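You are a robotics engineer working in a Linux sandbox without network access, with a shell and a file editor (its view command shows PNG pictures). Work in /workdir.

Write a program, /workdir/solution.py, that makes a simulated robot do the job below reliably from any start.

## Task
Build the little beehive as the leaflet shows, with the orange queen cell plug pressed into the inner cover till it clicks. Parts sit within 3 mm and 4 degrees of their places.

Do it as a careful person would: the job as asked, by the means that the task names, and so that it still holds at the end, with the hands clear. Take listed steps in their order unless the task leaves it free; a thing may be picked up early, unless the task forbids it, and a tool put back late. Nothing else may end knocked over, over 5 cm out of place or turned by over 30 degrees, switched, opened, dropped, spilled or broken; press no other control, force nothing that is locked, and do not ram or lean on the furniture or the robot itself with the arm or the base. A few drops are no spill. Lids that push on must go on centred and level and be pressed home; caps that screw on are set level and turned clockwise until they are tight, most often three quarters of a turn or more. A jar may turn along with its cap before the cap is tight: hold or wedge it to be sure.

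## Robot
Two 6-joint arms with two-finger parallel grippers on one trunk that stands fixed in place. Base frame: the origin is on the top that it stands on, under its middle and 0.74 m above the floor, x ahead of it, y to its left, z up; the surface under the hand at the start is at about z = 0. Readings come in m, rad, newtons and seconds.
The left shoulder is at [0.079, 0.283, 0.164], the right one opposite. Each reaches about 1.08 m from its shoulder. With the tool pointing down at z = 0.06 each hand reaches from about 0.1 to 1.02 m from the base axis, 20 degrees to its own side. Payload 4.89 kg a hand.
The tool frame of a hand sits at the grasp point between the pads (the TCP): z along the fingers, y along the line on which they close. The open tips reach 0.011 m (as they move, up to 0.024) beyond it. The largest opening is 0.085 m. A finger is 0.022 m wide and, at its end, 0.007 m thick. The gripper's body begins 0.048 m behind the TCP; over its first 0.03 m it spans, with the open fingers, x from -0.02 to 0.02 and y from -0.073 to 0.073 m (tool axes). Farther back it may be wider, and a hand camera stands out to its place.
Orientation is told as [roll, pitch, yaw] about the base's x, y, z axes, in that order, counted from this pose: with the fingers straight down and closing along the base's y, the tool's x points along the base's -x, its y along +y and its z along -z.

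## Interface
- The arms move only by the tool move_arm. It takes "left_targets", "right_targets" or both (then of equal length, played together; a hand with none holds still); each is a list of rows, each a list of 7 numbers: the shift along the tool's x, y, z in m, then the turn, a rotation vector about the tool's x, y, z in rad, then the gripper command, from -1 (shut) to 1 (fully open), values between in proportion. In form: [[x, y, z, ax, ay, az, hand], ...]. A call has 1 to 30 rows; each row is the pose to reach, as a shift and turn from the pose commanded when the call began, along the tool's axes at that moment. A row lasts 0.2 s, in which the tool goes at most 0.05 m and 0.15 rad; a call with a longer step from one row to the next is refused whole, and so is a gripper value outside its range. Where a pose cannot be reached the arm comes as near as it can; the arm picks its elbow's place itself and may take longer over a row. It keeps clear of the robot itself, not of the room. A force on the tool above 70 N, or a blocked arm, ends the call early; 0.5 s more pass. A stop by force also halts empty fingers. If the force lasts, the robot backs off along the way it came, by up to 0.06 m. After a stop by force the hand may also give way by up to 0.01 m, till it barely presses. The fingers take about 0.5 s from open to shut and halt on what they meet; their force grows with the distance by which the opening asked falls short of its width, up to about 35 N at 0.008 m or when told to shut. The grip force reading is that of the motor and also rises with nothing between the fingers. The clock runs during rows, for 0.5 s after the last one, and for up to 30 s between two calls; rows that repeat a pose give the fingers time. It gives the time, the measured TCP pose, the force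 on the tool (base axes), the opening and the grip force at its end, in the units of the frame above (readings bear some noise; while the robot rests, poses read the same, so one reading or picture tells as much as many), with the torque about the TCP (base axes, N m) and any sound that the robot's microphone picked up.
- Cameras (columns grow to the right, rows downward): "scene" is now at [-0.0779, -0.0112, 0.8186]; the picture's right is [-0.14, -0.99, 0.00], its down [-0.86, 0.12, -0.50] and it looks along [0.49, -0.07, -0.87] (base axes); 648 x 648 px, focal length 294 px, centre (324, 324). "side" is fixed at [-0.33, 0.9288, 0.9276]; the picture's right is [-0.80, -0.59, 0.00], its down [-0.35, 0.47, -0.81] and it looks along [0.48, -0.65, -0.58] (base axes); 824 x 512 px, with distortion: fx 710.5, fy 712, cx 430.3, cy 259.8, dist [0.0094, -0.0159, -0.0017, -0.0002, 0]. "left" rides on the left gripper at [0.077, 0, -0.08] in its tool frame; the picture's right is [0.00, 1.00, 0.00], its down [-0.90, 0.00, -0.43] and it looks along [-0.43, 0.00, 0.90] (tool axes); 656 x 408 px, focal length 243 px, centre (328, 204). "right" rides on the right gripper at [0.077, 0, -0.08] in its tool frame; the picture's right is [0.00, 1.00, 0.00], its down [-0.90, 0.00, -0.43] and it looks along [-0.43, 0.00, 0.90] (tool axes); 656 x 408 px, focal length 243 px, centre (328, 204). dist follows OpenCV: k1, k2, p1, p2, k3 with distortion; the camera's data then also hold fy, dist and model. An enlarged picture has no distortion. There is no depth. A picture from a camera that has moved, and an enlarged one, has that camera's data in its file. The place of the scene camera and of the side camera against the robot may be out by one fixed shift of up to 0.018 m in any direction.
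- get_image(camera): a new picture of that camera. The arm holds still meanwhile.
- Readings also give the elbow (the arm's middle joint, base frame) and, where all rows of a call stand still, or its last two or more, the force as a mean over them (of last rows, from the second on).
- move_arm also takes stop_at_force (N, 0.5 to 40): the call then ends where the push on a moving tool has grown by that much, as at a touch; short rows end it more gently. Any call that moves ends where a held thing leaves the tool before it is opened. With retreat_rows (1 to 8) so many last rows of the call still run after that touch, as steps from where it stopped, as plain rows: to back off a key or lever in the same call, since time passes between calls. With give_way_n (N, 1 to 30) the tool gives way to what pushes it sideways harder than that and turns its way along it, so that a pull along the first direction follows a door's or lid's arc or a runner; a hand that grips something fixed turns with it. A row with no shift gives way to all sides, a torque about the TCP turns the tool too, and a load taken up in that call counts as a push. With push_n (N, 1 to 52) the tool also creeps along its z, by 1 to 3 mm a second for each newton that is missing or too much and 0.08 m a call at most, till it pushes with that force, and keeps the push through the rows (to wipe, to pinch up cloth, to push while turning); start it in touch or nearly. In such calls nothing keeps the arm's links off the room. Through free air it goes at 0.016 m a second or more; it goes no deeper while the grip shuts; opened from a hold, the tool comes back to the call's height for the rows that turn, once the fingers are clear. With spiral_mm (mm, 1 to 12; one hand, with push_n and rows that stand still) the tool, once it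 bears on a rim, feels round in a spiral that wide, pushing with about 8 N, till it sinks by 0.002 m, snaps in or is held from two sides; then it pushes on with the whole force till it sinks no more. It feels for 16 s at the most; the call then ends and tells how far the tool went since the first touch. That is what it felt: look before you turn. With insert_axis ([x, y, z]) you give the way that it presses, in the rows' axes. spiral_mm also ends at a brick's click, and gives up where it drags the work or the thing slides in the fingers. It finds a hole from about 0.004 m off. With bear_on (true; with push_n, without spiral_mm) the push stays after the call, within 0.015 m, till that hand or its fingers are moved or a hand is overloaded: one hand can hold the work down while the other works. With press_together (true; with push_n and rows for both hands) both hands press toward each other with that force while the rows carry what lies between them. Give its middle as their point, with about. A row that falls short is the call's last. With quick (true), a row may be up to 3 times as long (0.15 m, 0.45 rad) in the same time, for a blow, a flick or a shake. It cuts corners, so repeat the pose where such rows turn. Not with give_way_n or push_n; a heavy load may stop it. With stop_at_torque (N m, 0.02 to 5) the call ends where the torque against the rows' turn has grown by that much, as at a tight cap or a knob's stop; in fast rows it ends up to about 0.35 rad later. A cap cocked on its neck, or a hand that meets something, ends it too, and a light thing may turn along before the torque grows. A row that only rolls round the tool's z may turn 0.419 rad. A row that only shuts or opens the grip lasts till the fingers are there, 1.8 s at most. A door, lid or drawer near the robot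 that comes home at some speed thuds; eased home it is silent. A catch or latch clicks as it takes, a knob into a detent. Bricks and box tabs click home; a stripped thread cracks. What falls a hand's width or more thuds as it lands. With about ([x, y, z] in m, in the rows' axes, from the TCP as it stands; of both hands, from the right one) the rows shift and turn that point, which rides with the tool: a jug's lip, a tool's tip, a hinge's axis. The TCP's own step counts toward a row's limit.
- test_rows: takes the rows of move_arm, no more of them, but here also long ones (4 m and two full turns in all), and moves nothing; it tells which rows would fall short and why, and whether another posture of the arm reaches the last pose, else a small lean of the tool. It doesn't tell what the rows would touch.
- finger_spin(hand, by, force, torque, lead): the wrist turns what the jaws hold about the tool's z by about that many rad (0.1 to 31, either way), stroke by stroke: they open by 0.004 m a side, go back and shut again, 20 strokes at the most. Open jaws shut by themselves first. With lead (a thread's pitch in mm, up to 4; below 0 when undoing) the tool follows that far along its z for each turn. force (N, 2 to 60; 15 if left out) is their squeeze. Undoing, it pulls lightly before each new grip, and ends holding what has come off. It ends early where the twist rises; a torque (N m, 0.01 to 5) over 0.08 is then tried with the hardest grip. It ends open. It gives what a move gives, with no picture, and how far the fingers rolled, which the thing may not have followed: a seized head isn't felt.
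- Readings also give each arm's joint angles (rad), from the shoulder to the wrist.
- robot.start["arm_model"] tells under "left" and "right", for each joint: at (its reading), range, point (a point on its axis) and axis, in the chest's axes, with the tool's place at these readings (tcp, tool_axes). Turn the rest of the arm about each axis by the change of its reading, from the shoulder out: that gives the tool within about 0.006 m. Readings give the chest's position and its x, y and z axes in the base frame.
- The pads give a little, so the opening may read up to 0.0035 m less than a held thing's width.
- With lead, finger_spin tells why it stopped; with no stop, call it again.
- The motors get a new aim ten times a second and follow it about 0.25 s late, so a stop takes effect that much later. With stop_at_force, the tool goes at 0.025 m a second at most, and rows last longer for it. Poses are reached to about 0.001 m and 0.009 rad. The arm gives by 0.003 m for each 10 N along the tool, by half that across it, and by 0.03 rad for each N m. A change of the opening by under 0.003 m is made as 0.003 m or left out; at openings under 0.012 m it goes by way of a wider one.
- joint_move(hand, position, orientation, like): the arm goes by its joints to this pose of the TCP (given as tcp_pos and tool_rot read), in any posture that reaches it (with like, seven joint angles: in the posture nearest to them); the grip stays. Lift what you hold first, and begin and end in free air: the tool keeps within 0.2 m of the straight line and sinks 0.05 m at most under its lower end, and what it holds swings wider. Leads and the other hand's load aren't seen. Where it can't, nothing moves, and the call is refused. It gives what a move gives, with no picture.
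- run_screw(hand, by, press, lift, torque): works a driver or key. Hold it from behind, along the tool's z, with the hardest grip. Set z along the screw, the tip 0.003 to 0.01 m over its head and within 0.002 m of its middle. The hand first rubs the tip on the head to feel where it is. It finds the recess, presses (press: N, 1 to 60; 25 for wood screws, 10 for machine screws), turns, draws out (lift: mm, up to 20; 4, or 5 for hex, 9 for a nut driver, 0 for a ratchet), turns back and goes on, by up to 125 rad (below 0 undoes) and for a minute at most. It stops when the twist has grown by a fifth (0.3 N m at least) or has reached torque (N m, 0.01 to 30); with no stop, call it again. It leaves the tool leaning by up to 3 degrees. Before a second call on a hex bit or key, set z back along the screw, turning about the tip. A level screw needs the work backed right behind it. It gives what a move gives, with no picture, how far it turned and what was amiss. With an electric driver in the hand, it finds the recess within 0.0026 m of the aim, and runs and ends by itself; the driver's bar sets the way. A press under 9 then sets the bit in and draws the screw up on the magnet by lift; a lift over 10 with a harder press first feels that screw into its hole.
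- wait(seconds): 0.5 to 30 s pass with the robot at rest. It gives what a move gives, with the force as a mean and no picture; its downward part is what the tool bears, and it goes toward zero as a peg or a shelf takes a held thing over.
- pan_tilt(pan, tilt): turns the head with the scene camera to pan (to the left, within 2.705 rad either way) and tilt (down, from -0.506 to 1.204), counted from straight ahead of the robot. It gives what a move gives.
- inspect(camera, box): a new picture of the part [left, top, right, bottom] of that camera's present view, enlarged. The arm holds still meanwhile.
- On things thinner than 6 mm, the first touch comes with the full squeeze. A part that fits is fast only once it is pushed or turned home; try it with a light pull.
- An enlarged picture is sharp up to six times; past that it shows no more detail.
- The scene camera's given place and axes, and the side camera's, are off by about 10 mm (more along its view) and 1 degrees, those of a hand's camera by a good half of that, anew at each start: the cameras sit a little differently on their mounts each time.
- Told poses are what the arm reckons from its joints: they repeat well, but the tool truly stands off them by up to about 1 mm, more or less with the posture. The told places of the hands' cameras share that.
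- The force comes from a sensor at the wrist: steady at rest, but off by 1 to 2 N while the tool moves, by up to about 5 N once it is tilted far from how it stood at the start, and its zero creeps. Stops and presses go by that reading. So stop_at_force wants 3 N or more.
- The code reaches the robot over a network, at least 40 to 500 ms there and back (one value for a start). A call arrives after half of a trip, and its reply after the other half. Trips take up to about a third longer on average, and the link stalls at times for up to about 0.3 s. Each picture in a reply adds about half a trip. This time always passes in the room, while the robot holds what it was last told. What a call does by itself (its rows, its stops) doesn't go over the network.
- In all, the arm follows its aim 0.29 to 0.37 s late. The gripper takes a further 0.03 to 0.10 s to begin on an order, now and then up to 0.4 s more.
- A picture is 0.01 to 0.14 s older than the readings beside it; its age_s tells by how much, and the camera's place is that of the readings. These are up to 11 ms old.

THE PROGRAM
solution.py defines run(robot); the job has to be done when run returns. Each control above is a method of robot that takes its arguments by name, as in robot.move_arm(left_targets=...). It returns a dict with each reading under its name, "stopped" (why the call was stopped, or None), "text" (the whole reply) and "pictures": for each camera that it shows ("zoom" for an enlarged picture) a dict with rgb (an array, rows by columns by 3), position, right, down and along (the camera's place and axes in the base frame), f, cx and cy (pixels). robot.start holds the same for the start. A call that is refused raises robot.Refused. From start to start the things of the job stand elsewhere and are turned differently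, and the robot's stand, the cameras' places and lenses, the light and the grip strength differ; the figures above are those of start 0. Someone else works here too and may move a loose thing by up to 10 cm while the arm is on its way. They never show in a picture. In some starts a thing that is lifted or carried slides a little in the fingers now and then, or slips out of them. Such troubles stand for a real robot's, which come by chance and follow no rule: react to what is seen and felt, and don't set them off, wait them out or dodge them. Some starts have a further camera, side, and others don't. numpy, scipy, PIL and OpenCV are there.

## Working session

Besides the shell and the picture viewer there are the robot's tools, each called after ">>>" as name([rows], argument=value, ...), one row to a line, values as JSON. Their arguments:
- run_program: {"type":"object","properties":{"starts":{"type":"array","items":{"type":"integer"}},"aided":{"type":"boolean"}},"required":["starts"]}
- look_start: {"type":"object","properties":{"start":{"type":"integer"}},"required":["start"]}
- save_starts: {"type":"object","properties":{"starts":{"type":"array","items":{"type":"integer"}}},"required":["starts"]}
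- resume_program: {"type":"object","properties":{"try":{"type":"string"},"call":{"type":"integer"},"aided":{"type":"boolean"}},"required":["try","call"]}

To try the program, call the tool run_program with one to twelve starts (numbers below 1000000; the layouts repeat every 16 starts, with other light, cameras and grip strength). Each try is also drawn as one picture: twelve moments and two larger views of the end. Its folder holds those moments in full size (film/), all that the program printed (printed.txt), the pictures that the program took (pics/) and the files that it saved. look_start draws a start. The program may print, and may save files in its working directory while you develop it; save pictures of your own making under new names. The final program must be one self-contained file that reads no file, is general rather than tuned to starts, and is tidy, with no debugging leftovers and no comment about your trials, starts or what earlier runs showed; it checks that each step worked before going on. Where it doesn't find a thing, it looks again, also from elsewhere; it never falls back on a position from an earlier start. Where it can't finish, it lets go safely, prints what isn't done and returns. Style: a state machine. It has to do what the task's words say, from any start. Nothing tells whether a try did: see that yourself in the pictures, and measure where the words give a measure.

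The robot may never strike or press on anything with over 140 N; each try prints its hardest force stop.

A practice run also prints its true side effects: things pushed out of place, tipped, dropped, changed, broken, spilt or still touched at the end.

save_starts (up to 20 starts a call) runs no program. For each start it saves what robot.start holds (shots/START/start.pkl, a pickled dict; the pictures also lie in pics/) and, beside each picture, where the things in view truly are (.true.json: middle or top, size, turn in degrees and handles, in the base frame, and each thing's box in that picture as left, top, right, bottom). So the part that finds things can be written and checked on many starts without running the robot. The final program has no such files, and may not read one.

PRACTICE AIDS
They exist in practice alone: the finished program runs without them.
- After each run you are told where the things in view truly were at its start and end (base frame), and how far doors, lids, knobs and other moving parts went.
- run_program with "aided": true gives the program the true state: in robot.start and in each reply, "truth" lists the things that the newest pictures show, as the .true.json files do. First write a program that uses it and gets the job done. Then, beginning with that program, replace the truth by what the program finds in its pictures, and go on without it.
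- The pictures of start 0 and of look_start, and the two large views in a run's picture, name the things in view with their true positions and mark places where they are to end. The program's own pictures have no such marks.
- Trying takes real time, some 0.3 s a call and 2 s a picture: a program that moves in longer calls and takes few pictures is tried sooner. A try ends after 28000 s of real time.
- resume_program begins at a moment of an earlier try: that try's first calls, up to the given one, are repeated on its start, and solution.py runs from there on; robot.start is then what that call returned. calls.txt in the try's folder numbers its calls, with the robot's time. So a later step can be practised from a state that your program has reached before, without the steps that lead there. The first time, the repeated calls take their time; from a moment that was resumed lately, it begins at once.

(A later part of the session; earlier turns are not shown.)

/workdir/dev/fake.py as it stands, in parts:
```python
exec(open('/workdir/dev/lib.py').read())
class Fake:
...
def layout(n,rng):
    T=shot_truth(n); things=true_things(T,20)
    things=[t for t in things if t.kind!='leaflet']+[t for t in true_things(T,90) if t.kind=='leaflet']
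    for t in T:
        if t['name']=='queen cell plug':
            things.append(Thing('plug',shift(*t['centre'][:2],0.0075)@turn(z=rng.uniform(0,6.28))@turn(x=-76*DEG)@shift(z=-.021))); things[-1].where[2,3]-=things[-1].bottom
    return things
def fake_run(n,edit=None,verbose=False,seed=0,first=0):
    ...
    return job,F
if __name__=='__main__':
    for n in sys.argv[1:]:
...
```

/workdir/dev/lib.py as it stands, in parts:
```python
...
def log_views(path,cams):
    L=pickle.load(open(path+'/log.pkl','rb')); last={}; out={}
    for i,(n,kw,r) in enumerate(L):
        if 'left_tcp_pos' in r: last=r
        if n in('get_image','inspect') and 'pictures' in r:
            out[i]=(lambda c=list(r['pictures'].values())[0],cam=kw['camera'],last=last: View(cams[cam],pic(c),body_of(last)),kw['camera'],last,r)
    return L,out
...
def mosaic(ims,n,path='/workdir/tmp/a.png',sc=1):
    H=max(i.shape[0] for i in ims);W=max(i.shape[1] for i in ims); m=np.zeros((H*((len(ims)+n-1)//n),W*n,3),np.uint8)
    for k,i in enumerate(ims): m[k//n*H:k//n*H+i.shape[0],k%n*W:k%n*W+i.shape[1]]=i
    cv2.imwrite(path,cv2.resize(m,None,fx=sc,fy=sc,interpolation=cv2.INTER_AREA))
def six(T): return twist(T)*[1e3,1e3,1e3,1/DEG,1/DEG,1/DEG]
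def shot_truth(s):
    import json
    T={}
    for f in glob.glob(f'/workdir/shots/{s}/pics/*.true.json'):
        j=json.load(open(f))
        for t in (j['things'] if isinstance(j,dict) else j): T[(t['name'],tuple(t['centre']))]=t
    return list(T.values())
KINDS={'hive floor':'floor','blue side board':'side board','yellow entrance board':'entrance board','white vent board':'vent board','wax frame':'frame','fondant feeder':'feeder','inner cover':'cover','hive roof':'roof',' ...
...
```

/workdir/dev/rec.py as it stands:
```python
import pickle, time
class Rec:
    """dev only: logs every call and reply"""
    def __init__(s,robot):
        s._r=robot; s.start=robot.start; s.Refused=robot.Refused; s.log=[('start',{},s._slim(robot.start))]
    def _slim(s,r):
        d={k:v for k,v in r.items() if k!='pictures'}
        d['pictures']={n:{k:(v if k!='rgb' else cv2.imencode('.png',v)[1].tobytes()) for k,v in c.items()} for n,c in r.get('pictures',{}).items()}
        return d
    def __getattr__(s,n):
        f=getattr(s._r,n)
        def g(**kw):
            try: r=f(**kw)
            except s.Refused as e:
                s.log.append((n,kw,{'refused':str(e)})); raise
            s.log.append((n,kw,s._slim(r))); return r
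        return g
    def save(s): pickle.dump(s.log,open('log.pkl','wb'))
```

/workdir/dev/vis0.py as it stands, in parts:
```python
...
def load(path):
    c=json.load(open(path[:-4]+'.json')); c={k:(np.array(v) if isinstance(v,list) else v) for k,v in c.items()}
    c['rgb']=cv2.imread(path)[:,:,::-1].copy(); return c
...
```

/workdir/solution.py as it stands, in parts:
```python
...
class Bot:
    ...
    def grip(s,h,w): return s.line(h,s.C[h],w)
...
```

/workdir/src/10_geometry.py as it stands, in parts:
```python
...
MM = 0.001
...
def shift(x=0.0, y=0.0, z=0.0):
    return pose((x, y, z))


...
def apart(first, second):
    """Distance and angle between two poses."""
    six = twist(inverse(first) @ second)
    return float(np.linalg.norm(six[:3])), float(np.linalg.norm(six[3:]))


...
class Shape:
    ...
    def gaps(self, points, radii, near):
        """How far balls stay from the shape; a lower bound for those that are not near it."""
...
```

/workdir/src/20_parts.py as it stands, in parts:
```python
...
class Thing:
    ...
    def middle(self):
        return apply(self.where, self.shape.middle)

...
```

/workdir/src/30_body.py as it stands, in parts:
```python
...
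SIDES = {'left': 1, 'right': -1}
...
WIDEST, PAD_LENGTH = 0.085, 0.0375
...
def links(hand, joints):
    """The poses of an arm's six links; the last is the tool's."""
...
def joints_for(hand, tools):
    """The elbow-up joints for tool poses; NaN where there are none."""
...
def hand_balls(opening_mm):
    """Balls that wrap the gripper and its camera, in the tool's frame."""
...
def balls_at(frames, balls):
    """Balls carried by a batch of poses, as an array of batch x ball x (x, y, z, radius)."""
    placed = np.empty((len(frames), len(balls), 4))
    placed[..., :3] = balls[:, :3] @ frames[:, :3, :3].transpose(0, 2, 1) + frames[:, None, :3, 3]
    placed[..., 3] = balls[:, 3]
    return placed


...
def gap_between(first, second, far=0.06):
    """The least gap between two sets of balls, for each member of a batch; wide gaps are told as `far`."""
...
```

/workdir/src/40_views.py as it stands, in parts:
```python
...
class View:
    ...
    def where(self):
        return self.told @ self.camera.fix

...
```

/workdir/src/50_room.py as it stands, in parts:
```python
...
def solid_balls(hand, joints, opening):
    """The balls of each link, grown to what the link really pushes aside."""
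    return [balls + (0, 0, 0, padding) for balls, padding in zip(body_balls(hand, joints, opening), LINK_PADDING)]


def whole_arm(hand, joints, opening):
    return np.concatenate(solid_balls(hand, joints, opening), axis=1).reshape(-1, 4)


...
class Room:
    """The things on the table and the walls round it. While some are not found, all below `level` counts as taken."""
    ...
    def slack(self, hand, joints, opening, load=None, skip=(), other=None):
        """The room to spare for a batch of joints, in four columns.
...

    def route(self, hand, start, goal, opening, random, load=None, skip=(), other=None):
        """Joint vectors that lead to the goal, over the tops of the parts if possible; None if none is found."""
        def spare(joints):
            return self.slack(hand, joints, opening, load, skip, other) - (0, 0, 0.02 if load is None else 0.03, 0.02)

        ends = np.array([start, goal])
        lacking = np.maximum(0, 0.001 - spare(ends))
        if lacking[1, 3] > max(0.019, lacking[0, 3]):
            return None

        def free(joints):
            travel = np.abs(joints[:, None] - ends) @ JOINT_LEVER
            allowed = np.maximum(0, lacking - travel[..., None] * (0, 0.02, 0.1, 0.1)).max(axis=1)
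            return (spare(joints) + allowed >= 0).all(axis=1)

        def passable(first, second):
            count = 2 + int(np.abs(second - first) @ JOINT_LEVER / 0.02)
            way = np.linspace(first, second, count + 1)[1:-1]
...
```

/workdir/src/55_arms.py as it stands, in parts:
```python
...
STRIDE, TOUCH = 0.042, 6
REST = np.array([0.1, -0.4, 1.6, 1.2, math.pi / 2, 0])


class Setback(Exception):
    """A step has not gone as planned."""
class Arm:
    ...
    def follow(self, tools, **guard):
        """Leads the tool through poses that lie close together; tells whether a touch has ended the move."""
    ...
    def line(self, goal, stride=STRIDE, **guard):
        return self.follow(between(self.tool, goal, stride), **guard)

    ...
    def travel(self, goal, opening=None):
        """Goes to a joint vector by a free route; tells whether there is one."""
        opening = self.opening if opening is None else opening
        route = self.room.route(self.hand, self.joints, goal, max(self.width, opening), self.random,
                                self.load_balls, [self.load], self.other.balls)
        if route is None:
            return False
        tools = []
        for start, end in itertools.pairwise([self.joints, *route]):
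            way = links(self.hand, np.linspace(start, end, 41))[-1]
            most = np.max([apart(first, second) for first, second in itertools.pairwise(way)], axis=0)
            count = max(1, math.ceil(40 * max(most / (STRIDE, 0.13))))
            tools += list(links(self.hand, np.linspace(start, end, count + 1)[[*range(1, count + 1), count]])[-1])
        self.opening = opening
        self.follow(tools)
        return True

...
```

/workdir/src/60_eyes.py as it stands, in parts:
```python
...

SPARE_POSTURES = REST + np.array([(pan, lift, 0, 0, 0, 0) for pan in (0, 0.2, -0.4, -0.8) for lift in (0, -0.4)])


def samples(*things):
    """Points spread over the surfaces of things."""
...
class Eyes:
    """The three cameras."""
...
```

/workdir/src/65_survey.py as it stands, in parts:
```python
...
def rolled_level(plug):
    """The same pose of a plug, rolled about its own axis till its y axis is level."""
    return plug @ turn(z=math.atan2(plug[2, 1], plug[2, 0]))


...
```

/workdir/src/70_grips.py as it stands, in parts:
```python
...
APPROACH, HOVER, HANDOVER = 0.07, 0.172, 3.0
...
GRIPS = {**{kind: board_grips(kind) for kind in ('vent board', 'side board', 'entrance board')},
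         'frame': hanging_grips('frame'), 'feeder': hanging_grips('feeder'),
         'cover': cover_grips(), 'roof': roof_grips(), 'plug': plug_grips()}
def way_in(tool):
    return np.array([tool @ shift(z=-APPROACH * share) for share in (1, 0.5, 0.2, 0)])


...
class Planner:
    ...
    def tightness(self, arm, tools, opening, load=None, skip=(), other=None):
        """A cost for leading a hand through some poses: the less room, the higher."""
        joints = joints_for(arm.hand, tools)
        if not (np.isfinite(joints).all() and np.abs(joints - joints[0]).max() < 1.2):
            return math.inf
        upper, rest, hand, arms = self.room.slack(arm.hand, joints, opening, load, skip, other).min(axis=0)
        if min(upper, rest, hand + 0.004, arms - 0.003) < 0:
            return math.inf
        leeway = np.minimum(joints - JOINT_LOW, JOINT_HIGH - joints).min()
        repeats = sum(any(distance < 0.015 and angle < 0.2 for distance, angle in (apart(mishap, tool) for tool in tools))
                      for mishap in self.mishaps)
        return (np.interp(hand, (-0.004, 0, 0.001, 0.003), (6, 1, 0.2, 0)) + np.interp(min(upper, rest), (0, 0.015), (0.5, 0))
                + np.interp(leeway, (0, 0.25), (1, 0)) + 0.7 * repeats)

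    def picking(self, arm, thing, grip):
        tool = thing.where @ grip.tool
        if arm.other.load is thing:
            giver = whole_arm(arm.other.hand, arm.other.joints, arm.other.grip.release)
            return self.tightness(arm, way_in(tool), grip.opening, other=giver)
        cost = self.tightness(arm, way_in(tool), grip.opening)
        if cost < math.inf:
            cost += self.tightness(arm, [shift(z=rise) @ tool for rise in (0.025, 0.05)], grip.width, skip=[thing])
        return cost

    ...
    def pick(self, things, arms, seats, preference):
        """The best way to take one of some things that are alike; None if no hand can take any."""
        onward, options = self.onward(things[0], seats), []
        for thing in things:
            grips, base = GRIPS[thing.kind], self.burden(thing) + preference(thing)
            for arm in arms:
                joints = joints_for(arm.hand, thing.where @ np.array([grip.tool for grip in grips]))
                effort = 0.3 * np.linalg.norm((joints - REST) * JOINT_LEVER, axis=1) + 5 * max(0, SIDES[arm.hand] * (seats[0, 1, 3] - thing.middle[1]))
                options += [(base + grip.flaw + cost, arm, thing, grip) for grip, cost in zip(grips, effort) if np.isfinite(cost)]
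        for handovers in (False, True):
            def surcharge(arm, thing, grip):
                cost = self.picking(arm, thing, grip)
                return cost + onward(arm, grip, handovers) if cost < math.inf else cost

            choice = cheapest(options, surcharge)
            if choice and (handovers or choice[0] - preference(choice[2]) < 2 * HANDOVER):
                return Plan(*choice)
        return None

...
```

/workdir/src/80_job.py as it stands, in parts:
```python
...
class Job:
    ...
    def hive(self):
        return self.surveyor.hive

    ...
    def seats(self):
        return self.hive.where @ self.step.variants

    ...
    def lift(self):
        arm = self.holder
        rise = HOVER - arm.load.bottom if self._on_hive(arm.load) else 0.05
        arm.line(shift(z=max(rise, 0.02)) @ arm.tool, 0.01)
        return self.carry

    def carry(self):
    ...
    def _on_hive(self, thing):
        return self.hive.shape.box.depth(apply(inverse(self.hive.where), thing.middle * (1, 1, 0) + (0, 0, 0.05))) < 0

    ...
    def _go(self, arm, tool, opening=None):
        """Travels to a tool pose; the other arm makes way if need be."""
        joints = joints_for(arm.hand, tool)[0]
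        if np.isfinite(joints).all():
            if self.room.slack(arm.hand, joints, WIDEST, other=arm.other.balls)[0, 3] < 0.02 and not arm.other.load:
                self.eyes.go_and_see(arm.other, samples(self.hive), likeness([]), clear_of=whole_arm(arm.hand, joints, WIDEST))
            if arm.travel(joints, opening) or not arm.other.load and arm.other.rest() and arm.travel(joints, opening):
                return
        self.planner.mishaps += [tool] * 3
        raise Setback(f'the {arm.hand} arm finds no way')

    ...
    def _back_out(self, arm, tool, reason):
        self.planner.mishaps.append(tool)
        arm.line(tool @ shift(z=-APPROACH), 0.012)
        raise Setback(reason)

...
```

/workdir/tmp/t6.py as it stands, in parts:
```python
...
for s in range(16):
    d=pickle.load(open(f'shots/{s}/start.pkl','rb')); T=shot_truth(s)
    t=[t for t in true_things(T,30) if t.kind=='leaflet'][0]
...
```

```bash
cd /workdir; python - <<'E'
def sub(path,old,new):
    s=open(path).read(); assert s.count(old)==1,(path,old,s.count(old)); open(path,'w').write(s.replace(old,new))
p='/workdir/src/70_grips.py'
sub(p,"5 * max(0, SIDES[arm.hand] * (seats[0, 1, 3] - thing.middle[1]))","7 * max(0, -SIDES[arm.hand] * thing.middle[1])")
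sub(p,"np.interp(leeway, (0, 0.25), (1, 0))","np.interp(leeway, (0, 0.12), (0.5, 0))")
E
cat > tmp/t7.py <<'E'
exec(open('dev/fake.py').read().replace("__name__=='__main__'","0"))
rng=np.random.default_rng(0); n=int(sys.argv[1]); R=Room(); R.things=layout(n,rng); hive=[t for t in R.things if t.kind=='floor'][0]
t=[t for t in R.things if t.kind=='plug'][0]; t.where=rolled_level(t.where); print(t.where,t.bottom)
for g in GRIPS['plug'][:14*8]:
    T=t.where@g.tool
    if abs(T[2,1])<.01 and T[2,2]<0:
        B=balls_at(way_in(T),hand_balls(round(g.opening/MM)))
        print(round(g.flaw,2),T[:3,2],(B[...,2]-B[...,3]).min(1)*1e3,R.gaps(B,[t]).min(1)*1e3,R.gaps(B).min(1)*1e3,joints_for('right',T))
E
OMP_NUM_THREADS=1 python tmp/t7.py 0
```

```text
[[-0.18 -0.65  0.73  0.54]
 [ 0.16 -0.76 -0.63 -0.09]
 [ 0.97 -0.    0.24  0.  ]
 [ 0.    0.    0.    1.  ]] 0.0
0.75 [-0.73  0.63 -0.24] [-41.54 -50.   -55.08 -58.47] [-10.59 -11.17 -19.28 -28.58] [-10.59 -11.17 -19.28 -28.58] [[nan nan nan nan nan nan]]
0.75 [-0.73  0.63 -0.24] [ -4.15 -12.62 -17.7  -21.08] [-10.59 -11.17 -19.28 -28.58] [-10.59 -11.17 -19.28 -28.58] [[0.01 0.99 1.21 0.95 0.87 0.21]]
0.0 [-0.39  0.34 -0.86] [63.72 33.72 15.72  3.72] [17.72 -6.4  -8.06 -9.78] [17.72 -6.4  -8.06 -9.78] [[0.14 0.59 1.65 1.87 1.17 0.77]]
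0.0 [-0.39  0.34 -0.86] [63.72 33.72 15.72  3.72] [17.72 -6.4  -8.06 -9.78] [17.72 -6.4  -8.06 -9.78] [[ 0.14  0.59  1.65  1.87  1.17 -2.37]]
0.25 [-0.54  0.47 -0.69] [50.92 26.61 12.02  2.3 ] [  4.92  -8.42 -10.22  -9.85] [  4.92  -8.42 -10.22  -9.85] [[0.08 0.7  1.53 1.59 1.03 0.61]]
0.25 [-0.54  0.47 -0.69] [50.92 26.61 12.02  2.3 ] [  4.92  -8.42 -10.22  -9.85] [  4.92  -8.42 -10.22  -9.85] [[ 0.08  0.7   1.53  1.59  1.03 -2.53]]
0.25 [-0.21  0.18 -0.96] [72.73 39.08 18.9   5.44] [26.73 -3.37 -3.42 -8.77] [26.73 -3.37 -3.42 -8.77] [[0.22 0.52 1.76 2.1  1.35 0.91]]
0.25 [-0.21  0.18 -0.96] [72.73 39.08 18.9   5.44] [26.73 -3.37 -3.42 -8.77] [26.73 -3.37 -3.42 -8.77] [[ 0.22  0.52  1.76  2.1   1.35 -2.23]]
0.5 [-0.66  0.57 -0.48] [35.22 18.25  8.07  1.28] [ -5.6  -10.19 -10.28 -17.88] [ -5.6  -10.19 -10.28 -17.88] [[0.04 0.83 1.38 1.28 0.93 0.42]]
0.5 [-0.66  0.57 -0.48] [ 11.57  -5.4  -15.58 -22.37] [ -5.6  -10.19 -10.28 -17.88] [ -5.6  -10.19 -10.28 -17.88] [[ 0.04  0.83  1.38  1.28  0.93 -2.72]]
0.75 [-0.73  0.63 -0.24] [ -4.15 -12.62 -17.7  -21.08] [-10.59 -11.17 -19.28 -28.58] [-10.59 -11.17 -19.28 -28.58] [[0.01 0.99 1.21 0.95 0.87 0.21]]
0.75 [-0.73  0.63 -0.24] [-41.54 -50.   -55.08 -58.47] [-10.59 -11.17 -19.28 -28.58] [-10.59 -11.17 -19.28 -28.58] [[nan nan nan nan nan nan]]
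0.5 [-0.01  0.01 -1.  ] [77.34 42.34 21.34  7.35] [31.87  2.88  2.91 -3.67] [31.87  2.88  2.91 -3.67] [[0.31 0.48 1.84 2.31 1.56 1.02]]
0.5 [-0.01  0.01 -1.  ] [77.34 42.34 21.34  7.35] [31.87  2.88  2.91 -3.67] [31.87  2.88  2.91 -3.67] [[ 0.31  0.48  1.84  2.31  1.56 -2.12]]
0.75 [ 0.18 -0.16 -0.97] [73.6  39.64 19.27  5.68] [36.26  9.56  7.82  1.  ] [36.26  9.56  7.82  1.  ] [[0.41 0.48 1.91 2.5  1.79 1.11]]
0.75 [ 0.18 -0.16 -0.97] [73.6  39.64 19.27  5.68] [36.26  9.56  7.82  1.  ] [36.26  9.56  7.82  1.  ] [[ 0.41  0.48  1.91  2.5   1.79 -2.03]]
```

```bash
cd /workdir; cat > dev/trace.py <<'E'


# ---- dev only: record everything
import pickle, time, traceback
def run(robot):
    R=Rec(robot); EV=[]; VS={}; TR=[]; job=None
    def now(): return len(R.log)-1
    def snap(): return dict(things=[(t.kind,t.where.copy()) for t in job.room.things],done=job.done,fix={c.name:c.fix.copy() for c in job.eyes.cameras},cast={c.name:c.table_colour for c in job.eyes.cameras})
    take=Eyes.take
    def take2(s,*a,**k):
        v=take(s,*a,**k); v.idx=now(); VS[v.idx]=(v.camera.name,v.told,v.body.astype(np.float32)); return v
    Eyes.take=take2
    def event(name,describe):
        f=getattr(Surveyor,name)
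        def g(s,*a):
            e=dict(name=name,at=now(),before=snap(),**describe(s,*a)); EV.append(e); t0=time.process_time()
            try: return f(s,*a)
            except Setback: e['failed']=True; raise
            finally: e['after']=snap(); e['cpu']=time.process_time()-t0
        setattr(Surveyor,name,g)
    event('measure',lambda s,t,v,p,sp:dict(k=s.room.things.index(t),views=[x.idx for x in v],pivot=p,spread=sp))
    event('locate_hive',lambda s,v:dict(views=[x.idx for x in v]))
    event('_take_stock',lambda s,w,v:dict(views=[x.idx for x in v],wanted=w))
    def state(name):
        f=getattr(Job,name)
        def g(s):
            t0=time.process_time(); i=now(); x=''
            try: return f(s)
            except Exception as e: x='!! '+str(e)[:150]; raise
            finally:
                p=s.plan
                if name in('choose','take_over') and p and p.grip and p.cost: x+=f' {p.thing.kind} {p.arm.hand} cost {p.cost:.1f} flaw {p.grip.flaw:.1f} w {p.grip.width*1e3:.0f}'
                TR.append((name,s.done,i+1,now(),round(time.process_time()-t0,1),x))
        setattr(Job,name,g)
    for n in 'get_bearings choose reach grasp lift carry offer take_over align lower release press check recover finish give_up'.split():
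        if hasattr(Job,n): state(n)
    try:
        job=Job(R)
        if 'dev_hook' in globals(): dev_hook(job)
        job.run()
    except Exception: print(traceback.format_exc()[-900:])
    finally:
        R.save(); pickle.dump(dict(EV=EV,VS=VS,TR=TR),open('events.pkl','wb'))
        print('calls',now(),'cpu %.0f'%time.process_time())
E
cat > build.sh <<'E'
#!/bin/bash
# build.sh [dev [hook.py]] : joins src/* into solution.py
cd /workdir
if [ "$1" = dev ]; then cat src/*.py dev/rec.py $2 dev/trace.py | sed "s/^        print(f'In place.*/        pass/" > solution.py; else cat src/*.py > solution.py; fi
python -m py_compile solution.py && wc -l solution.py
E
chmod +x build.sh; ./build.sh dev; (OMP_NUM_THREADS=1 timeout 500 python dev/fake.py 1 2 3 4 5 6 7 > tmp/fa.txt 2>&1 &) ; OMP_NUM_THREADS=1 timeout 500 python dev/fake.py 8 10 11 12 13 14 15 > tmp/fb.txt 2>&1; sleep 20; cat tmp/fa.txt tmp/fb.txt | cut -c1-330
```

```text
2067 solution.py
1 done 11 sim 466 calls 251 cpu {'get_bearings': 2, 'choose': 4, 'reach': 4, 'carry': 7, 'recover': 2} ['Setback: the right arm finds no way', 'Setback: the right arm finds no way']
    vent :l c0.3 f0.0 | side :l c0.9 f0.4 | side :r c5.0 f1.0 | entra:l c0.3 f0.0 | frame:r c0.6 f0.2 | frame:r c0.5 f0.0 | frame:l c0.5 f0.0 | feede:r c0.4 f0.0 | cover:l c0.3 f0.0 | plug:l c0.3 f0.0 | roof:r c0.2 f0.0
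    {}
2 done 11 sim 464 calls 259 cpu {'choose': 6, 'reach': 11, 'carry': 2} ['Setback: the left arm finds no way', 'Setback: the left arm finds no way']
    vent :l c0.2 f0.0 | side :l c0.4 f0.0 | side :l c0.6 f0.3 | entra:l c0.3 f0.0 | frame:r c0.5 f0.2 | frame:r c0.7 f0.3 | frame:l c2.6 f0.0 | frame:l c2.6 f0.0 | frame:l c2.9 f0.3 | feede:r c2.1 f1.1 | cover:l c0.3 f0.0 | plug:l c0.8 f0.5 | roof:r c0.2 f0.0
    {}
3 done 11 sim 434 calls 237 cpu {'choose': 5, 'reach': 2} []
    vent :l c0.2 f0.0 | side :l c0.7 f0.3 | side :l c1.0 f0.7 | entra:l c0.3 f0.0 | frame:r c0.5 f0.2 | frame:r c0.7 f0.0 | frame:r c1.5 f0.2 | feede:r c0.4 f0.0 | cover:l c0.3 f0.0 | plug:l c0.9 f0.5 | roof:r c0.3 f0.0
    {}
4 done 4 sim 284 calls 160 cpu {'carry': 19, 'recover': 22} ['Setback: the right arm finds no way', 'Setback: the right arm finds no way']
    vent :l c0.5 f0.3 | side :l c0.5 f0.0 | side :l c0.6 f0.3 | entra:l c0.4 f0.0 | frame:r c0.5 f0.2
    {}
5 done 11 sim 427 calls 233 cpu {'choose': 4, 'reach': 2} []
    vent :l c0.5 f0.3 | side :l c1.4 f0.0 | side :l c0.5 f0.0 | entra:l c0.4 f0.0 | frame:r c0.5 f0.2 | frame:r c0.7 f0.0 | frame:r c0.7 f0.3 | feede:r c0.4 f0.0 | cover:l c0.3 f0.0 | plug:l c0.3 f0.0 | roof:r c0.3 f0.0
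    {}
6 done 11 sim 425 calls 237 cpu {'choose': 4, 'reach': 2, 'carry': 2} []
    vent :l c0.2 f0.0 | side :l c0.2 f0.0 | side :l c0.3 f0.0 | entra:l c0.2 f0.0 | frame:r c0.6 f0.2 | frame:r c0.6 f0.0 | frame:r c0.7 f0.3 | feede:r c0.5 f0.0 | cover:l c0.3 f0.0 | plug:l c2.1 f0.0 | roof:r c0.3 f0.0
    {}
7 done 7 sim 354 calls 211 cpu {'choose': 6} ['Setback: no hand can take the fondant feeder as it lies', 'Setback: no hand can take the fondant feeder as it lies']
    vent :l c0.2 f0.0 | side :l c0.3 f0.0 | side :l c0.3 f0.0 | entra:l c0.3 f0.0 | frame:r c0.5 f0.2 | frame:r c0.7 f0.3 | frame:r c0.7 f0.3
    {}
8 done 11 sim 407 calls 224 cpu {'choose': 4, 'reach': 2} []
    vent :l c0.3 f0.0 | side :l c0.3 f0.0 | side :l c0.3 f0.0 | entra:l c0.3 f0.0 | frame:r c0.8 f0.2 | frame:r c0.7 f0.3 | frame:r c0.8 f0.3 | feede:r c1.2 f0.7 | cover:l c0.2 f0.0 | plug:r c0.3 f0.0 | roof:r c0.3 f0.0
    {}
10 done 11 sim 427 calls 237 cpu {'choose': 4, 'reach': 4, 'carry': 2} []
    vent :l c0.2 f0.0 | side :l c0.3 f0.0 | side :l c0.3 f0.0 | entra:l c0.3 f0.0 | frame:r c0.5 f0.2 | frame:r c0.4 f0.0 | frame:r c0.5 f0.0 | feede:r c0.5 f0.0 | cover:l c0.2 f0.0 | plug:l c2.7 f0.5 | roof:r c0.3 f0.0
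    {}
11 done 11 sim 427 calls 234 cpu {'get_bearings': 3, 'choose': 4, 'reach': 5} []
    vent :l c0.2 f0.0 | side :l c0.3 f0.0 | side :l c0.3 f0.0 | entra:l c0.2 f0.0 | frame:r c0.7 f0.2 | frame:r c0.8 f0.3 | frame:r c0.8 f0.3 | feede:r c0.7 f0.0 | cover:l c0.2 f0.0 | plug:r c0.4 f0.0 | roof:r c0.3 f0.0
    {}
12 done 9 sim 430 calls 252 cpu {'choose': 7, 'reach': 27} ['Setback: the left arm finds no way', 'Setback: the left arm finds no way']
    vent :l c0.2 f0.0 | side :l c0.3 f0.0 | side :l c0.3 f0.0 | entra:l c0.3 f0.0 | frame:r c0.8 f0.5 | frame:r c0.8 f0.3 | frame:r c0.9 f0.3 | feede:r c1.5 f0.7 | cover:l c0.3 f0.0 | plug:l c1.7 f0.0 | plug:l c1.8 f0.0 | plug:l c2.0 f0.2 | plug:l c2.1 f0.2 | plug:l c2.1 f0.2 | plug:l c2.1 f0.2 | plug:l c2.5 f0.5 | plug:l c2.6 f
    {}
13 done 4 sim 317 calls 179 cpu {'carry': 21, 'recover': 20} ['Setback: the left arm finds no way', 'Setback: the right arm finds no way']
    vent :l c0.6 f0.3 | side :l c0.6 f0.3 | side :l c0.6 f0.3 | entra:l c0.5 f0.0 | frame:r c0.5 f0.2
    {}
14 done 4 sim 296 calls 162 cpu {'reach': 2, 'carry': 19, 'recover': 20} ['Setback: the right arm finds no way', 'Setback: the right arm finds no way']
    vent :l c0.3 f0.0 | side :l c0.3 f0.0 | side :l c0.3 f0.0 | entra:l c0.3 f0.0 | frame:r c0.5 f0.2
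    {}
15 done 11 sim 453 calls 248 cpu {'get_bearings': 2, 'choose': 5, 'reach': 8, 'carry': 5, 'recover': 3} ['Setback: the left arm finds no way', 'Setback: the left arm finds no way']
    vent :l c0.2 f0.0 | side :l c0.2 f0.0 | side :l c0.3 f0.0 | entra:l c0.2 f0.0 | frame:r c0.5 f0.2 | frame:r c0.6 f0.0 | frame:r c0.7 f0.3 | feede:r c0.8 f0.3 | cover:l c0.2 f0.0 | plug:l c1.8 f0.0 | plug:l c1.8 f0.0 | roof:r c0.3 f0.0
    {}
```

```bash
cd /workdir; cat > tmp/t8.py <<'E'
exec(open('dev/fake.py').read().replace("__name__=='__main__'","0"))
orig=Room.route; cnt=[0]
class Stop(Exception): pass
def route(s,hand,start,goal,opening,random,load=None,skip=(),other=None):
    r=orig(s,hand,start,goal,opening,random,load,skip,other)
    if r is None:
        print('NO ROUTE',hand,'load' if load is not None else '',start,goal,links(hand,[start,goal])[-1][:,:3,3].ravel()); 
        print((s.slack(hand,np.linspace(start,goal,9),opening,load,skip,other)*1e3).round().T)
        cnt[0]+=1
        if cnt[0]>=2: raise Stop
    return r
Room.route=route
for n in sys.argv[1:]:
    cnt[0]=0
    try: fake_run(int(n))
    except Stop: pass
E
OMP_NUM_THREADS=1 python tmp/t8.py 4 12 1 2
```

```text
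(no output)
```

```bash
cd /workdir; sed -i 's/^orig=Room.route/import builtins\ndef print(*a): builtins.print(*a,file=sys.__stdout__) if not str(a[0]).startswith("In place") else None\norig=Room.route/' tmp/t8.py; OMP_NUM_THREADS=1 python tmp/t8.py 4 12 1 2 | cut -c1-200
```

```text
NO ROUTE right load [ 0.29 -0.43  2.39  1.96  1.57  0.7 ] [0.72 0.25 1.48 1.73 1.57 0.63] [ 0.29 -0.21  0.16  0.42  0.07  0.27]
[[43. 43. 43. 43. 43. 43. 43. 43. 43.]
 [37. 37. 37. 37. 37. 37. 37. 37. 37.]
 [27. -3. -4. 11.  2. 16. 25. 32. 36.]
 [60. 60. 60. 60. 60. 60. 60. 60. 60.]]
NO ROUTE right load [ 0.29 -0.43  2.39  1.96  1.57  0.7 ] [0.72 0.25 1.48 1.73 1.57 0.63] [ 0.29 -0.21  0.16  0.42  0.07  0.27]
[[43. 43. 43. 43. 43. 43. 43. 43. 43.]
 [37. 37. 37. 37. 37. 37. 37. 37. 37.]
 [27. -3. -4. 11.  2. 16. 25. 32. 36.]
 [60. 60. 60. 60. 60. 60. 60. 60. 60.]]
NO ROUTE left  [ 0.82  0.33  1.46  1.79  1.57 -0.59] [ 1.21  0.73  1.19  1.44  1.32 -2.7 ] [ 0.39 -0.12  0.24  0.1  -0.24  0.09]
[[  43.   43.   43.   43.   43.   43.   43.   43.   43.]
 [  37.   37.   37.   37.   37.   37.   37.   37.   32.]
 [  45.   37.   31.   14.   45.   45.   40.   45.   45.]
 [  60.   50.   32.   12.   -9.  -34.  -58.  -78. -102.]]
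NO ROUTE left  [ 0.82  0.33  1.46  1.79  1.57 -0.59] [ 1.21  0.73  1.19  1.44  1.32 -2.7 ] [ 0.39 -0.12  0.24  0.1  -0.24  0.09]
[[ 43.  43.  43.  43.  43.  43.  43.  43.  43.]
 [ 37.  37.  37.  37.  37.  37.  37.  37.  32.]
 [ 45.  37.  31.  14.  45.  45.  40.  45.  45.]
 [  9. -19. -36. -50. -14.  27.  29.  -9. -50.]]
NO ROUTE right load [ 1.2   0.85  1.19  2.81  1.43 -0.14] [ 0.54  0.51  1.12  1.03  1.03 -2.49] [0.23 0.49 0.17 0.41 0.09 0.28]
[[ 43.  43.  43.  43.  43.  43.  43.  43.  43.]
 [ 18.  37.  37.  37.  37.  37.  37.  37.  37.]
 [ 32.   2.   3.  -8.  -6.  14.   6.   9.  36.]
 [ 37.  10.  -9. -41. -50. -55. -18.  18.  59.]]
NO ROUTE right load [ 1.2   0.85  1.19  2.81  1.43 -0.14] [ 0.54  0.51  1.12  1.03  1.03 -2.49] [0.23 0.49 0.17 0.41 0.09 0.28]
[[43. 43. 43. 43. 43. 43. 43. 43. 43.]
 [18. 37. 37. 37. 37. 37. 37. 37. 37.]
 [32.  2.  3. -8. -6. 14.  6.  9. 36.]
 [14. 45. -1.  3. 11. 46. 60. 60. 60.]]
NO ROUTE left  [-0.29  0.02  1.84  1.09  0.87 -1.33] [1.19 0.58 1.26 1.84 1.57 1.08] [ 0.46  0.23  0.27  0.2  -0.29  0.17]
[[  43.   43.   43.   43.   43.   43.   43.   43.   43.]
 [  37.   37.   37.   37.   37.   37.   37.   37.   37.]
 [  45.   45.   45.   45.   45.   45.   37.   45.   45.]
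 [  60.   54.   -3.  -55.  -96. -113. -110.  -73.  -25.]]
NO ROUTE left  [-0.29  0.02  1.84  1.09  0.87 -1.33] [1.19 0.58 1.26 1.84 1.57 1.08] [ 0.46  0.23  0.27  0.2  -0.29  0.17]
[[ 43.  43.  43.  43.  43.  43.  43.  43.  43.]
 [ 37.  37.  37.  37.  37.  37.  37.  37.  37.]
 [ 45.  45.  45.  45.  45.  45.  37.  45.  45.]
 [ 60.  60.  60.  60.  60.  60.  29. -37.   8.]]
```

```bash
cd /workdir; python - <<'E'
def sub(path,old,new):
    s=open(path).read(); assert s.count(old)==1,(path,old,s.count(old)); open(path,'w').write(s.replace(old,new))
p='/workdir/src/50_room.py'
sub(p,'''    def route(self, hand, start, goal, opening, random, load=None, skip=(), other=None):''','''    def route(self, hand, start, goal, opening, margin, random, load=None, skip=(), other=None):''')
sub(p,"- (0, 0, 0.02 if load is None else 0.03, 0.02)","- (0, 0, margin, min(margin, 0.02))")
sub(p,"""        lacking = np.maximum(0, 0.001 - spare(ends))
        if lacking[1, 3] > max(0.019, lacking[0, 3]):
            return None
""","""        at_ends = spare(ends)
        if at_ends[1, 3] < min(0.002 - min(margin, 0.02), at_ends[0, 3]):
            return None
        lacking = np.maximum(0, (0.001, 0.001, 0.004, 0.002) - at_ends)
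""")
p='/workdir/src/55_arms.py'
sub(p,'''        route = self.room.route(self.hand, self.joints, goal, max(self.width, opening), self.random,
                                self.load_balls, [self.load], self.other.balls)
        if route is None:
            return False
''','''        for margin in (0.03 if self.load else 0.02, 0.01):
            route = self.room.route(self.hand, self.joints, goal, max(self.width, opening), margin, self.random,
                                    self.load_balls, [self.load], self.other.balls)
            if route is not None:
                break
        else:
            return False
''')
sub(p,'''REST = np.array([0.1, -0.4, 1.6, 1.2, math.pi / 2, 0])
''','''REST = np.array([0.1, -0.4, 1.6, 1.2, math.pi / 2, 0])
SPARE_POSTURES = np.array([(pan, lift, elbow, lift + elbow - pitch, math.pi / 2, 0) for pan in (0.1, 0.5, -0.4, -0.9, -1.4)
                           for lift, elbow, pitch in ((-0.4, 1.6, 0), (-0.6, 1.2, -0.8))])
''')
p='/workdir/src/60_eyes.py'
sub(p,'''SPARE_POSTURES = REST + np.array([(pan, lift, 0, 0, 0, 0) for pan in (0, 0.2, -0.4, -0.8) for lift in (0, -0.4)])


''','\n')
p='/workdir/src/70_grips.py'
sub(p,'''        leeway = np''','''        if other is None and SIDES[arm.hand] * tools[0][1, 3] < 0 and not self._can_make_way(arm.other, whole_arm(arm.hand, joints[[0, -1]], opening)):
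            return math.inf
        leeway = np''')
sub(p,'''    def picking(''','''    def _can_make_way(self, arm, balls):
        postures = np.concatenate(solid_balls(arm.hand, SPARE_POSTURES, WIDEST), axis=1)
        return any((self.room.slack(arm.hand, joints, WIDEST)[0, :3] > (0, 0.005, 0.035)).all()
                   for joints in SPARE_POSTURES[gap_between(postures, balls) > 0.04])

    def picking(''')
sub(p,'''        repeats = sum(any(distance < 0.015 and angle < 0.2 for distance, angle in (apart(mishap, tool) for tool in tools))
                      for mishap in self.mishaps)
''','''        repeats = sum(min(1.0, 0.08 / (3 * distance + angle / 4 + 1e-3)) for culprit, mishap in self.mishaps if culprit is arm
                      for distance, angle in [apart(mishap, tools[-1])])
''')
sub(p,"+ 0.7 * repeats)","+ repeats)")
p='/workdir/src/80_job.py'
sub(p,"self.planner.mishaps += [tool] * 3","self.planner.mishaps += [(arm, tool)] * 3")
sub(p,"self.planner.mishaps.append(tool)","self.planner.mishaps.append((arm, tool))")
sub(p,'''        arm = self.holder
        rise = HOVER - arm.load.bottom if self._on_hive(arm.load) else 0.05
        arm.line(shift(z=max(rise, 0.02)) @ arm.tool, 0.01)
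        return self.carry
''','''        """Lifts the part straight up, over the tops of the others if the arm has the room."""
        arm = self.holder
        tools = np.array([shift(z=rise) @ arm.tool for rise in np.arange(0.01, max(0.03, HOVER - arm.load.bottom), 0.01)])
        joints = joints_for(arm.hand, tools)
        possible = np.isfinite(joints[:, 0])
        possible[possible] = (self.room.slack(arm.hand, joints[possible], arm.width, None, [arm.load], arm.other.balls) > (0, 0, 0, 0.01)).all(axis=1)
        possible[:4] = True
        tools = tools[:np.argmin([*possible, False])]
        arm.follow([*tools[:3], *tools[3:][::-2][::-1]])
        return self.carry
''')
E
sed -i 's/def route(s,hand,start,goal,opening,random/def route(s,hand,start,goal,opening,margin,random/; s/r=orig(s,hand,start,goal,opening,random/r=orig(s,hand,start,goal,opening,margin,random/' tmp/t8.py
cat > tmp/t7.py <<'E'
exec(open('dev/fake.py').read().replace("__name__=='__main__'","0"))
rng=np.random.default_rng(0); n=int(sys.argv[1]); R=Room(); R.things=layout(n,rng); hive=[t for t in R.things if t.kind=='floor'][0]
R.things=[t for t in R.things if t.kind in('floor','feeder','roof','cover','leaflet')]
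t=[t for t in R.things if t.kind=='feeder'][0]; print(six(t.where),six(hive.where))
for h in SIDES:
  rows=[]
  for g in GRIPS['feeder']:
    q=joints_for(h,way_in(t.where@g.tool))
    if np.isfinite(q).all(): s=R.slack(h,q,g.opening).min(0)*1e3; rows.append((min(s[:3]),g.flaw,s,q[-1]))
  for r in sorted(rows,key=lambda r:-r[0])[:4]: print(h,round(r[1],1),*r[2:])
E
OMP_NUM_THREADS=1 python tmp/t7.py 7;  (OMP_NUM_THREADS=1 timeout 500 python dev/fake.py 1 2 4 15 > tmp/fa.txt 2>&1 &) ; OMP_NUM_THREADS=1 timeout 500 python dev/fake.py 12 13 14 0 > tmp/fb.txt 2>&1; sleep 10; cat tmp/fa.txt tmp/fb.txt | cut -c1-330
```

```text
[ 178. -535.    0.    0.    0.  -18.] [ 452.99 -132.52    0.     -0.     -0.    -92.  ]
left 1.4 [43.    9.01  5.62 -9.35] [ 1.16  0.96  1.13  2.73  1.08 -0.56]
left 1.4 [43.    9.01  5.62 -9.35] [1.16 0.96 1.13 2.73 1.08 2.59]
left 1.9 [43.   20.24  5.62 -5.36] [ 1.15  0.92  1.21  2.76  1.07 -0.57]
left 1.9 [43.   20.24  5.62 -5.36] [1.15 0.92 1.21 2.76 1.07 2.57]
right 1.0 [ 43. -16. -12.  60.] [ 0.17  0.49  2.55  1.47  2.65 -0.  ]
right 1.2 [-22.02 -12.01   5.22  60.  ] [-1.81 -0.72  2.6   1.61  1.55  0.07]
right 1.1 [-22.16 -21.54   5.56  60.  ] [-1.81 -0.66  2.58  1.39  1.53  0.06]
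right 0.7 [-22.26  -8.71   5.56  60.  ] [-1.82 -0.59  2.56  1.45  1.54  0.06]
1 done 2 sim 202 calls 127 cpu {'get_bearings': 2, 'choose': 5} ['Setback: no hand can take the right blue side board as it lies', 'Setback: no hand can take the right blue side board as it lies']
    vent :l c0.3 f0.0 | side :l c0.9 f0.4
    {}
2 done 11 sim 483 calls 264 cpu {'choose': 8, 'reach': 2, 'carry': 2} []
    vent :l c0.2 f0.0 | side :l c0.4 f0.0 | side :l c0.6 f0.3 | entra:l c0.3 f0.0 | frame:r c0.5 f0.2 | frame:r c0.7 f0.3 | frame:r c7.0 f2.3 | frame:l c1.2 f0.9 | feede:r c2.1 f1.1 | cover:l c0.3 f0.0 | plug:l c0.8 f0.5 | roof:r c0.2 f0.0
    {}
4 done 11 sim 403 calls 226 cpu {'choose': 4, 'reach': 2} []
    vent :l c0.5 f0.3 | side :l c0.5 f0.0 | side :l c0.6 f0.3 | entra:l c0.4 f0.0 | frame:r c0.5 f0.2 | frame:r c0.4 f0.0 | frame:r c0.4 f0.0 | feede:r c0.8 f0.3 | cover:l c0.3 f0.0 | plug:l c0.5 f0.0 | roof:r c0.3 f0.0
    {}
15 done 9 sim 406 calls 240 cpu {'get_bearings': 2, 'choose': 10, 'reach': 2} ['Setback: no hand can take the queen cell plug as it lies', 'Setback: no hand can take the queen cell plug as it lies']
    vent :l c0.2 f0.0 | side :l c0.2 f0.0 | side :l c0.3 f0.0 | entra:l c0.2 f0.0 | frame:r c0.5 f0.2 | frame:r c0.6 f0.0 | frame:r c0.7 f0.3 | feede:r c0.8 f0.3 | cover:l c0.2 f0.0
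    {}
12 done 9 sim 409 calls 238 cpu {'choose': 9, 'reach': 3} ['Setback: no hand can take the queen cell plug as it lies', 'Setback: no hand can take the queen cell plug as it lies']
    vent :l c0.2 f0.0 | side :l c0.3 f0.0 | side :l c0.9 f0.7 | entra:l c0.9 f0.3 | frame:r c0.8 f0.5 | frame:r c0.8 f0.3 | frame:r c0.9 f0.3 | feede:r c1.5 f0.7 | cover:l c0.3 f0.0
    {}
13 done 9 sim 407 calls 244 cpu {'choose': 9, 'reach': 5} ['Setback: no hand can take the queen cell plug as it lies', 'Setback: no hand can take the queen cell plug as it lies']
    vent :l c0.6 f0.3 | side :l c0.6 f0.3 | side :l c0.6 f0.3 | entra:l c0.5 f0.0 | frame:r c0.5 f0.2 | frame:r c0.4 f0.0 | frame:r c0.6 f0.0 | feede:r c6.4 f2.2 | feede:l c1.6 f0.0 | cover:l c0.3 f0.0
    {}
14 done 11 sim 448 calls 239 cpu {'choose': 4, 'reach': 6, 'carry': 8} []
    vent :l c0.3 f0.0 | side :l c0.3 f0.0 | side :l c0.3 f0.0 | entra:l c0.3 f0.0 | frame:r c0.5 f0.2 | frame:r c0.4 f0.0 | frame:r c0.4 f0.0 | feede:r c0.9 f0.3 | cover:l c0.3 f0.0 | plug:l c2.1 f0.2 | roof:r c0.2 f0.0
    {}
0 done 11 sim 450 calls 245 cpu {'choose': 13, 'reach': 11} []
    vent :l c0.2 f0.0 | side :l c0.3 f0.0 | side :l c0.7 f0.3 | entra:l c0.2 f0.0 | frame:r c0.6 f0.2 | frame:r c0.6 f0.0 | frame:r c1.0 f0.0 | feede:r c0.8 f0.3 | cover:l c0.3 f0.0 | plug:r c6.4 f0.5 | roof:r c0.2 f0.0
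    {'grasp': [43, 13, -4, 60]}
```

```bash
cd /workdir; python - <<'E'
import pickle,numpy as np
d=pickle.load(open('shots/7/start.pkl','rb'))
m=d['arm_model']['right']; print(m.keys() if isinstance(m,dict) else type(m))
for j in m['joints']: print(j)
E
cat > tmp/t9.py <<'E'
exec(open('dev/lib.py').read())
ims=[]
for s in (1,7,12,13,15,2):
    d=pickle.load(open(f'shots/{s}/start.pkl','rb')); im=d['pictures']['scene']['rgb'][:,:,::-1][170:520,40:610].copy(); cv2.putText(im,str(s),(10,25),0,.8,(0,0,255),2); ims.append(im)
    print(s,[(t['name'][:9],t['centre'][:2],t['yaw']) for t in shot_truth(s) if t['name'] in KINDS and min(np.hypot(t['centre'][0]-.06,t['centre'][1]-y) for y in(.42,-.42))<.26])
mosaic(ims,3)
E
python tmp/t9.py
```

```text
dict_keys(['at', 'range', 'point', 'axis', 'slides', 'tcp', 'tool_axes'])
1 [('blue side', [0.233, 0.495], -100.0), ('blue side', [0.276, 0.487], -100.0), ('queen cel', [0.111, 0.175], -99.0)]
7 [('wax frame', [0.287, -0.353], -117.0), ('wax frame', [0.267, -0.394], -117.0), ('fondant f', [0.178, -0.535], -18.0)]
12 [('wax frame', [0.244, -0.301], -96.0), ('wax frame', [0.239, -0.347], -96.0), ('wax frame', [0.234, -0.392], -96.0), ('fondant f', [0.175, -0.566], 115.0), ('queen cel', [0.053, -0.199], -95.0)]
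13 [('blue side', [0.138, 0.259], -77.0), ('blue side', [0.181, 0.269], -77.0), ('yellow en', [0.221, 0.279], -77.0), ('white ven', [0.259, 0.287], -77.0), ('wax frame', [0.212, -0.223], -83.0), ('fondant f', [0.247, -0.437], -166.0), ('queen cel', [0.15, -0.301], -110.0)]
15 [('wax frame', [0.298, -0.36], -98.0), ('wax frame', [0.292, -0.405], -98.0), ('fondant f', [0.204, -0.57], 61.0), ('queen cel', [0.119, -0.201], -101.0)]
2 [('blue side', [0.213, 0.293], -92.0), ('blue side', [0.257, 0.291], -92.0), ('wax frame', [0.208, -0.244], -96.0), ('wax frame', [0.203, -0.29], -96.0), ('fondant f', [0.197, -0.42], 167.0)]Traceback (most recent call last):
  File "<stdin>", line 4, in <module>
KeyError: 'joints'
```

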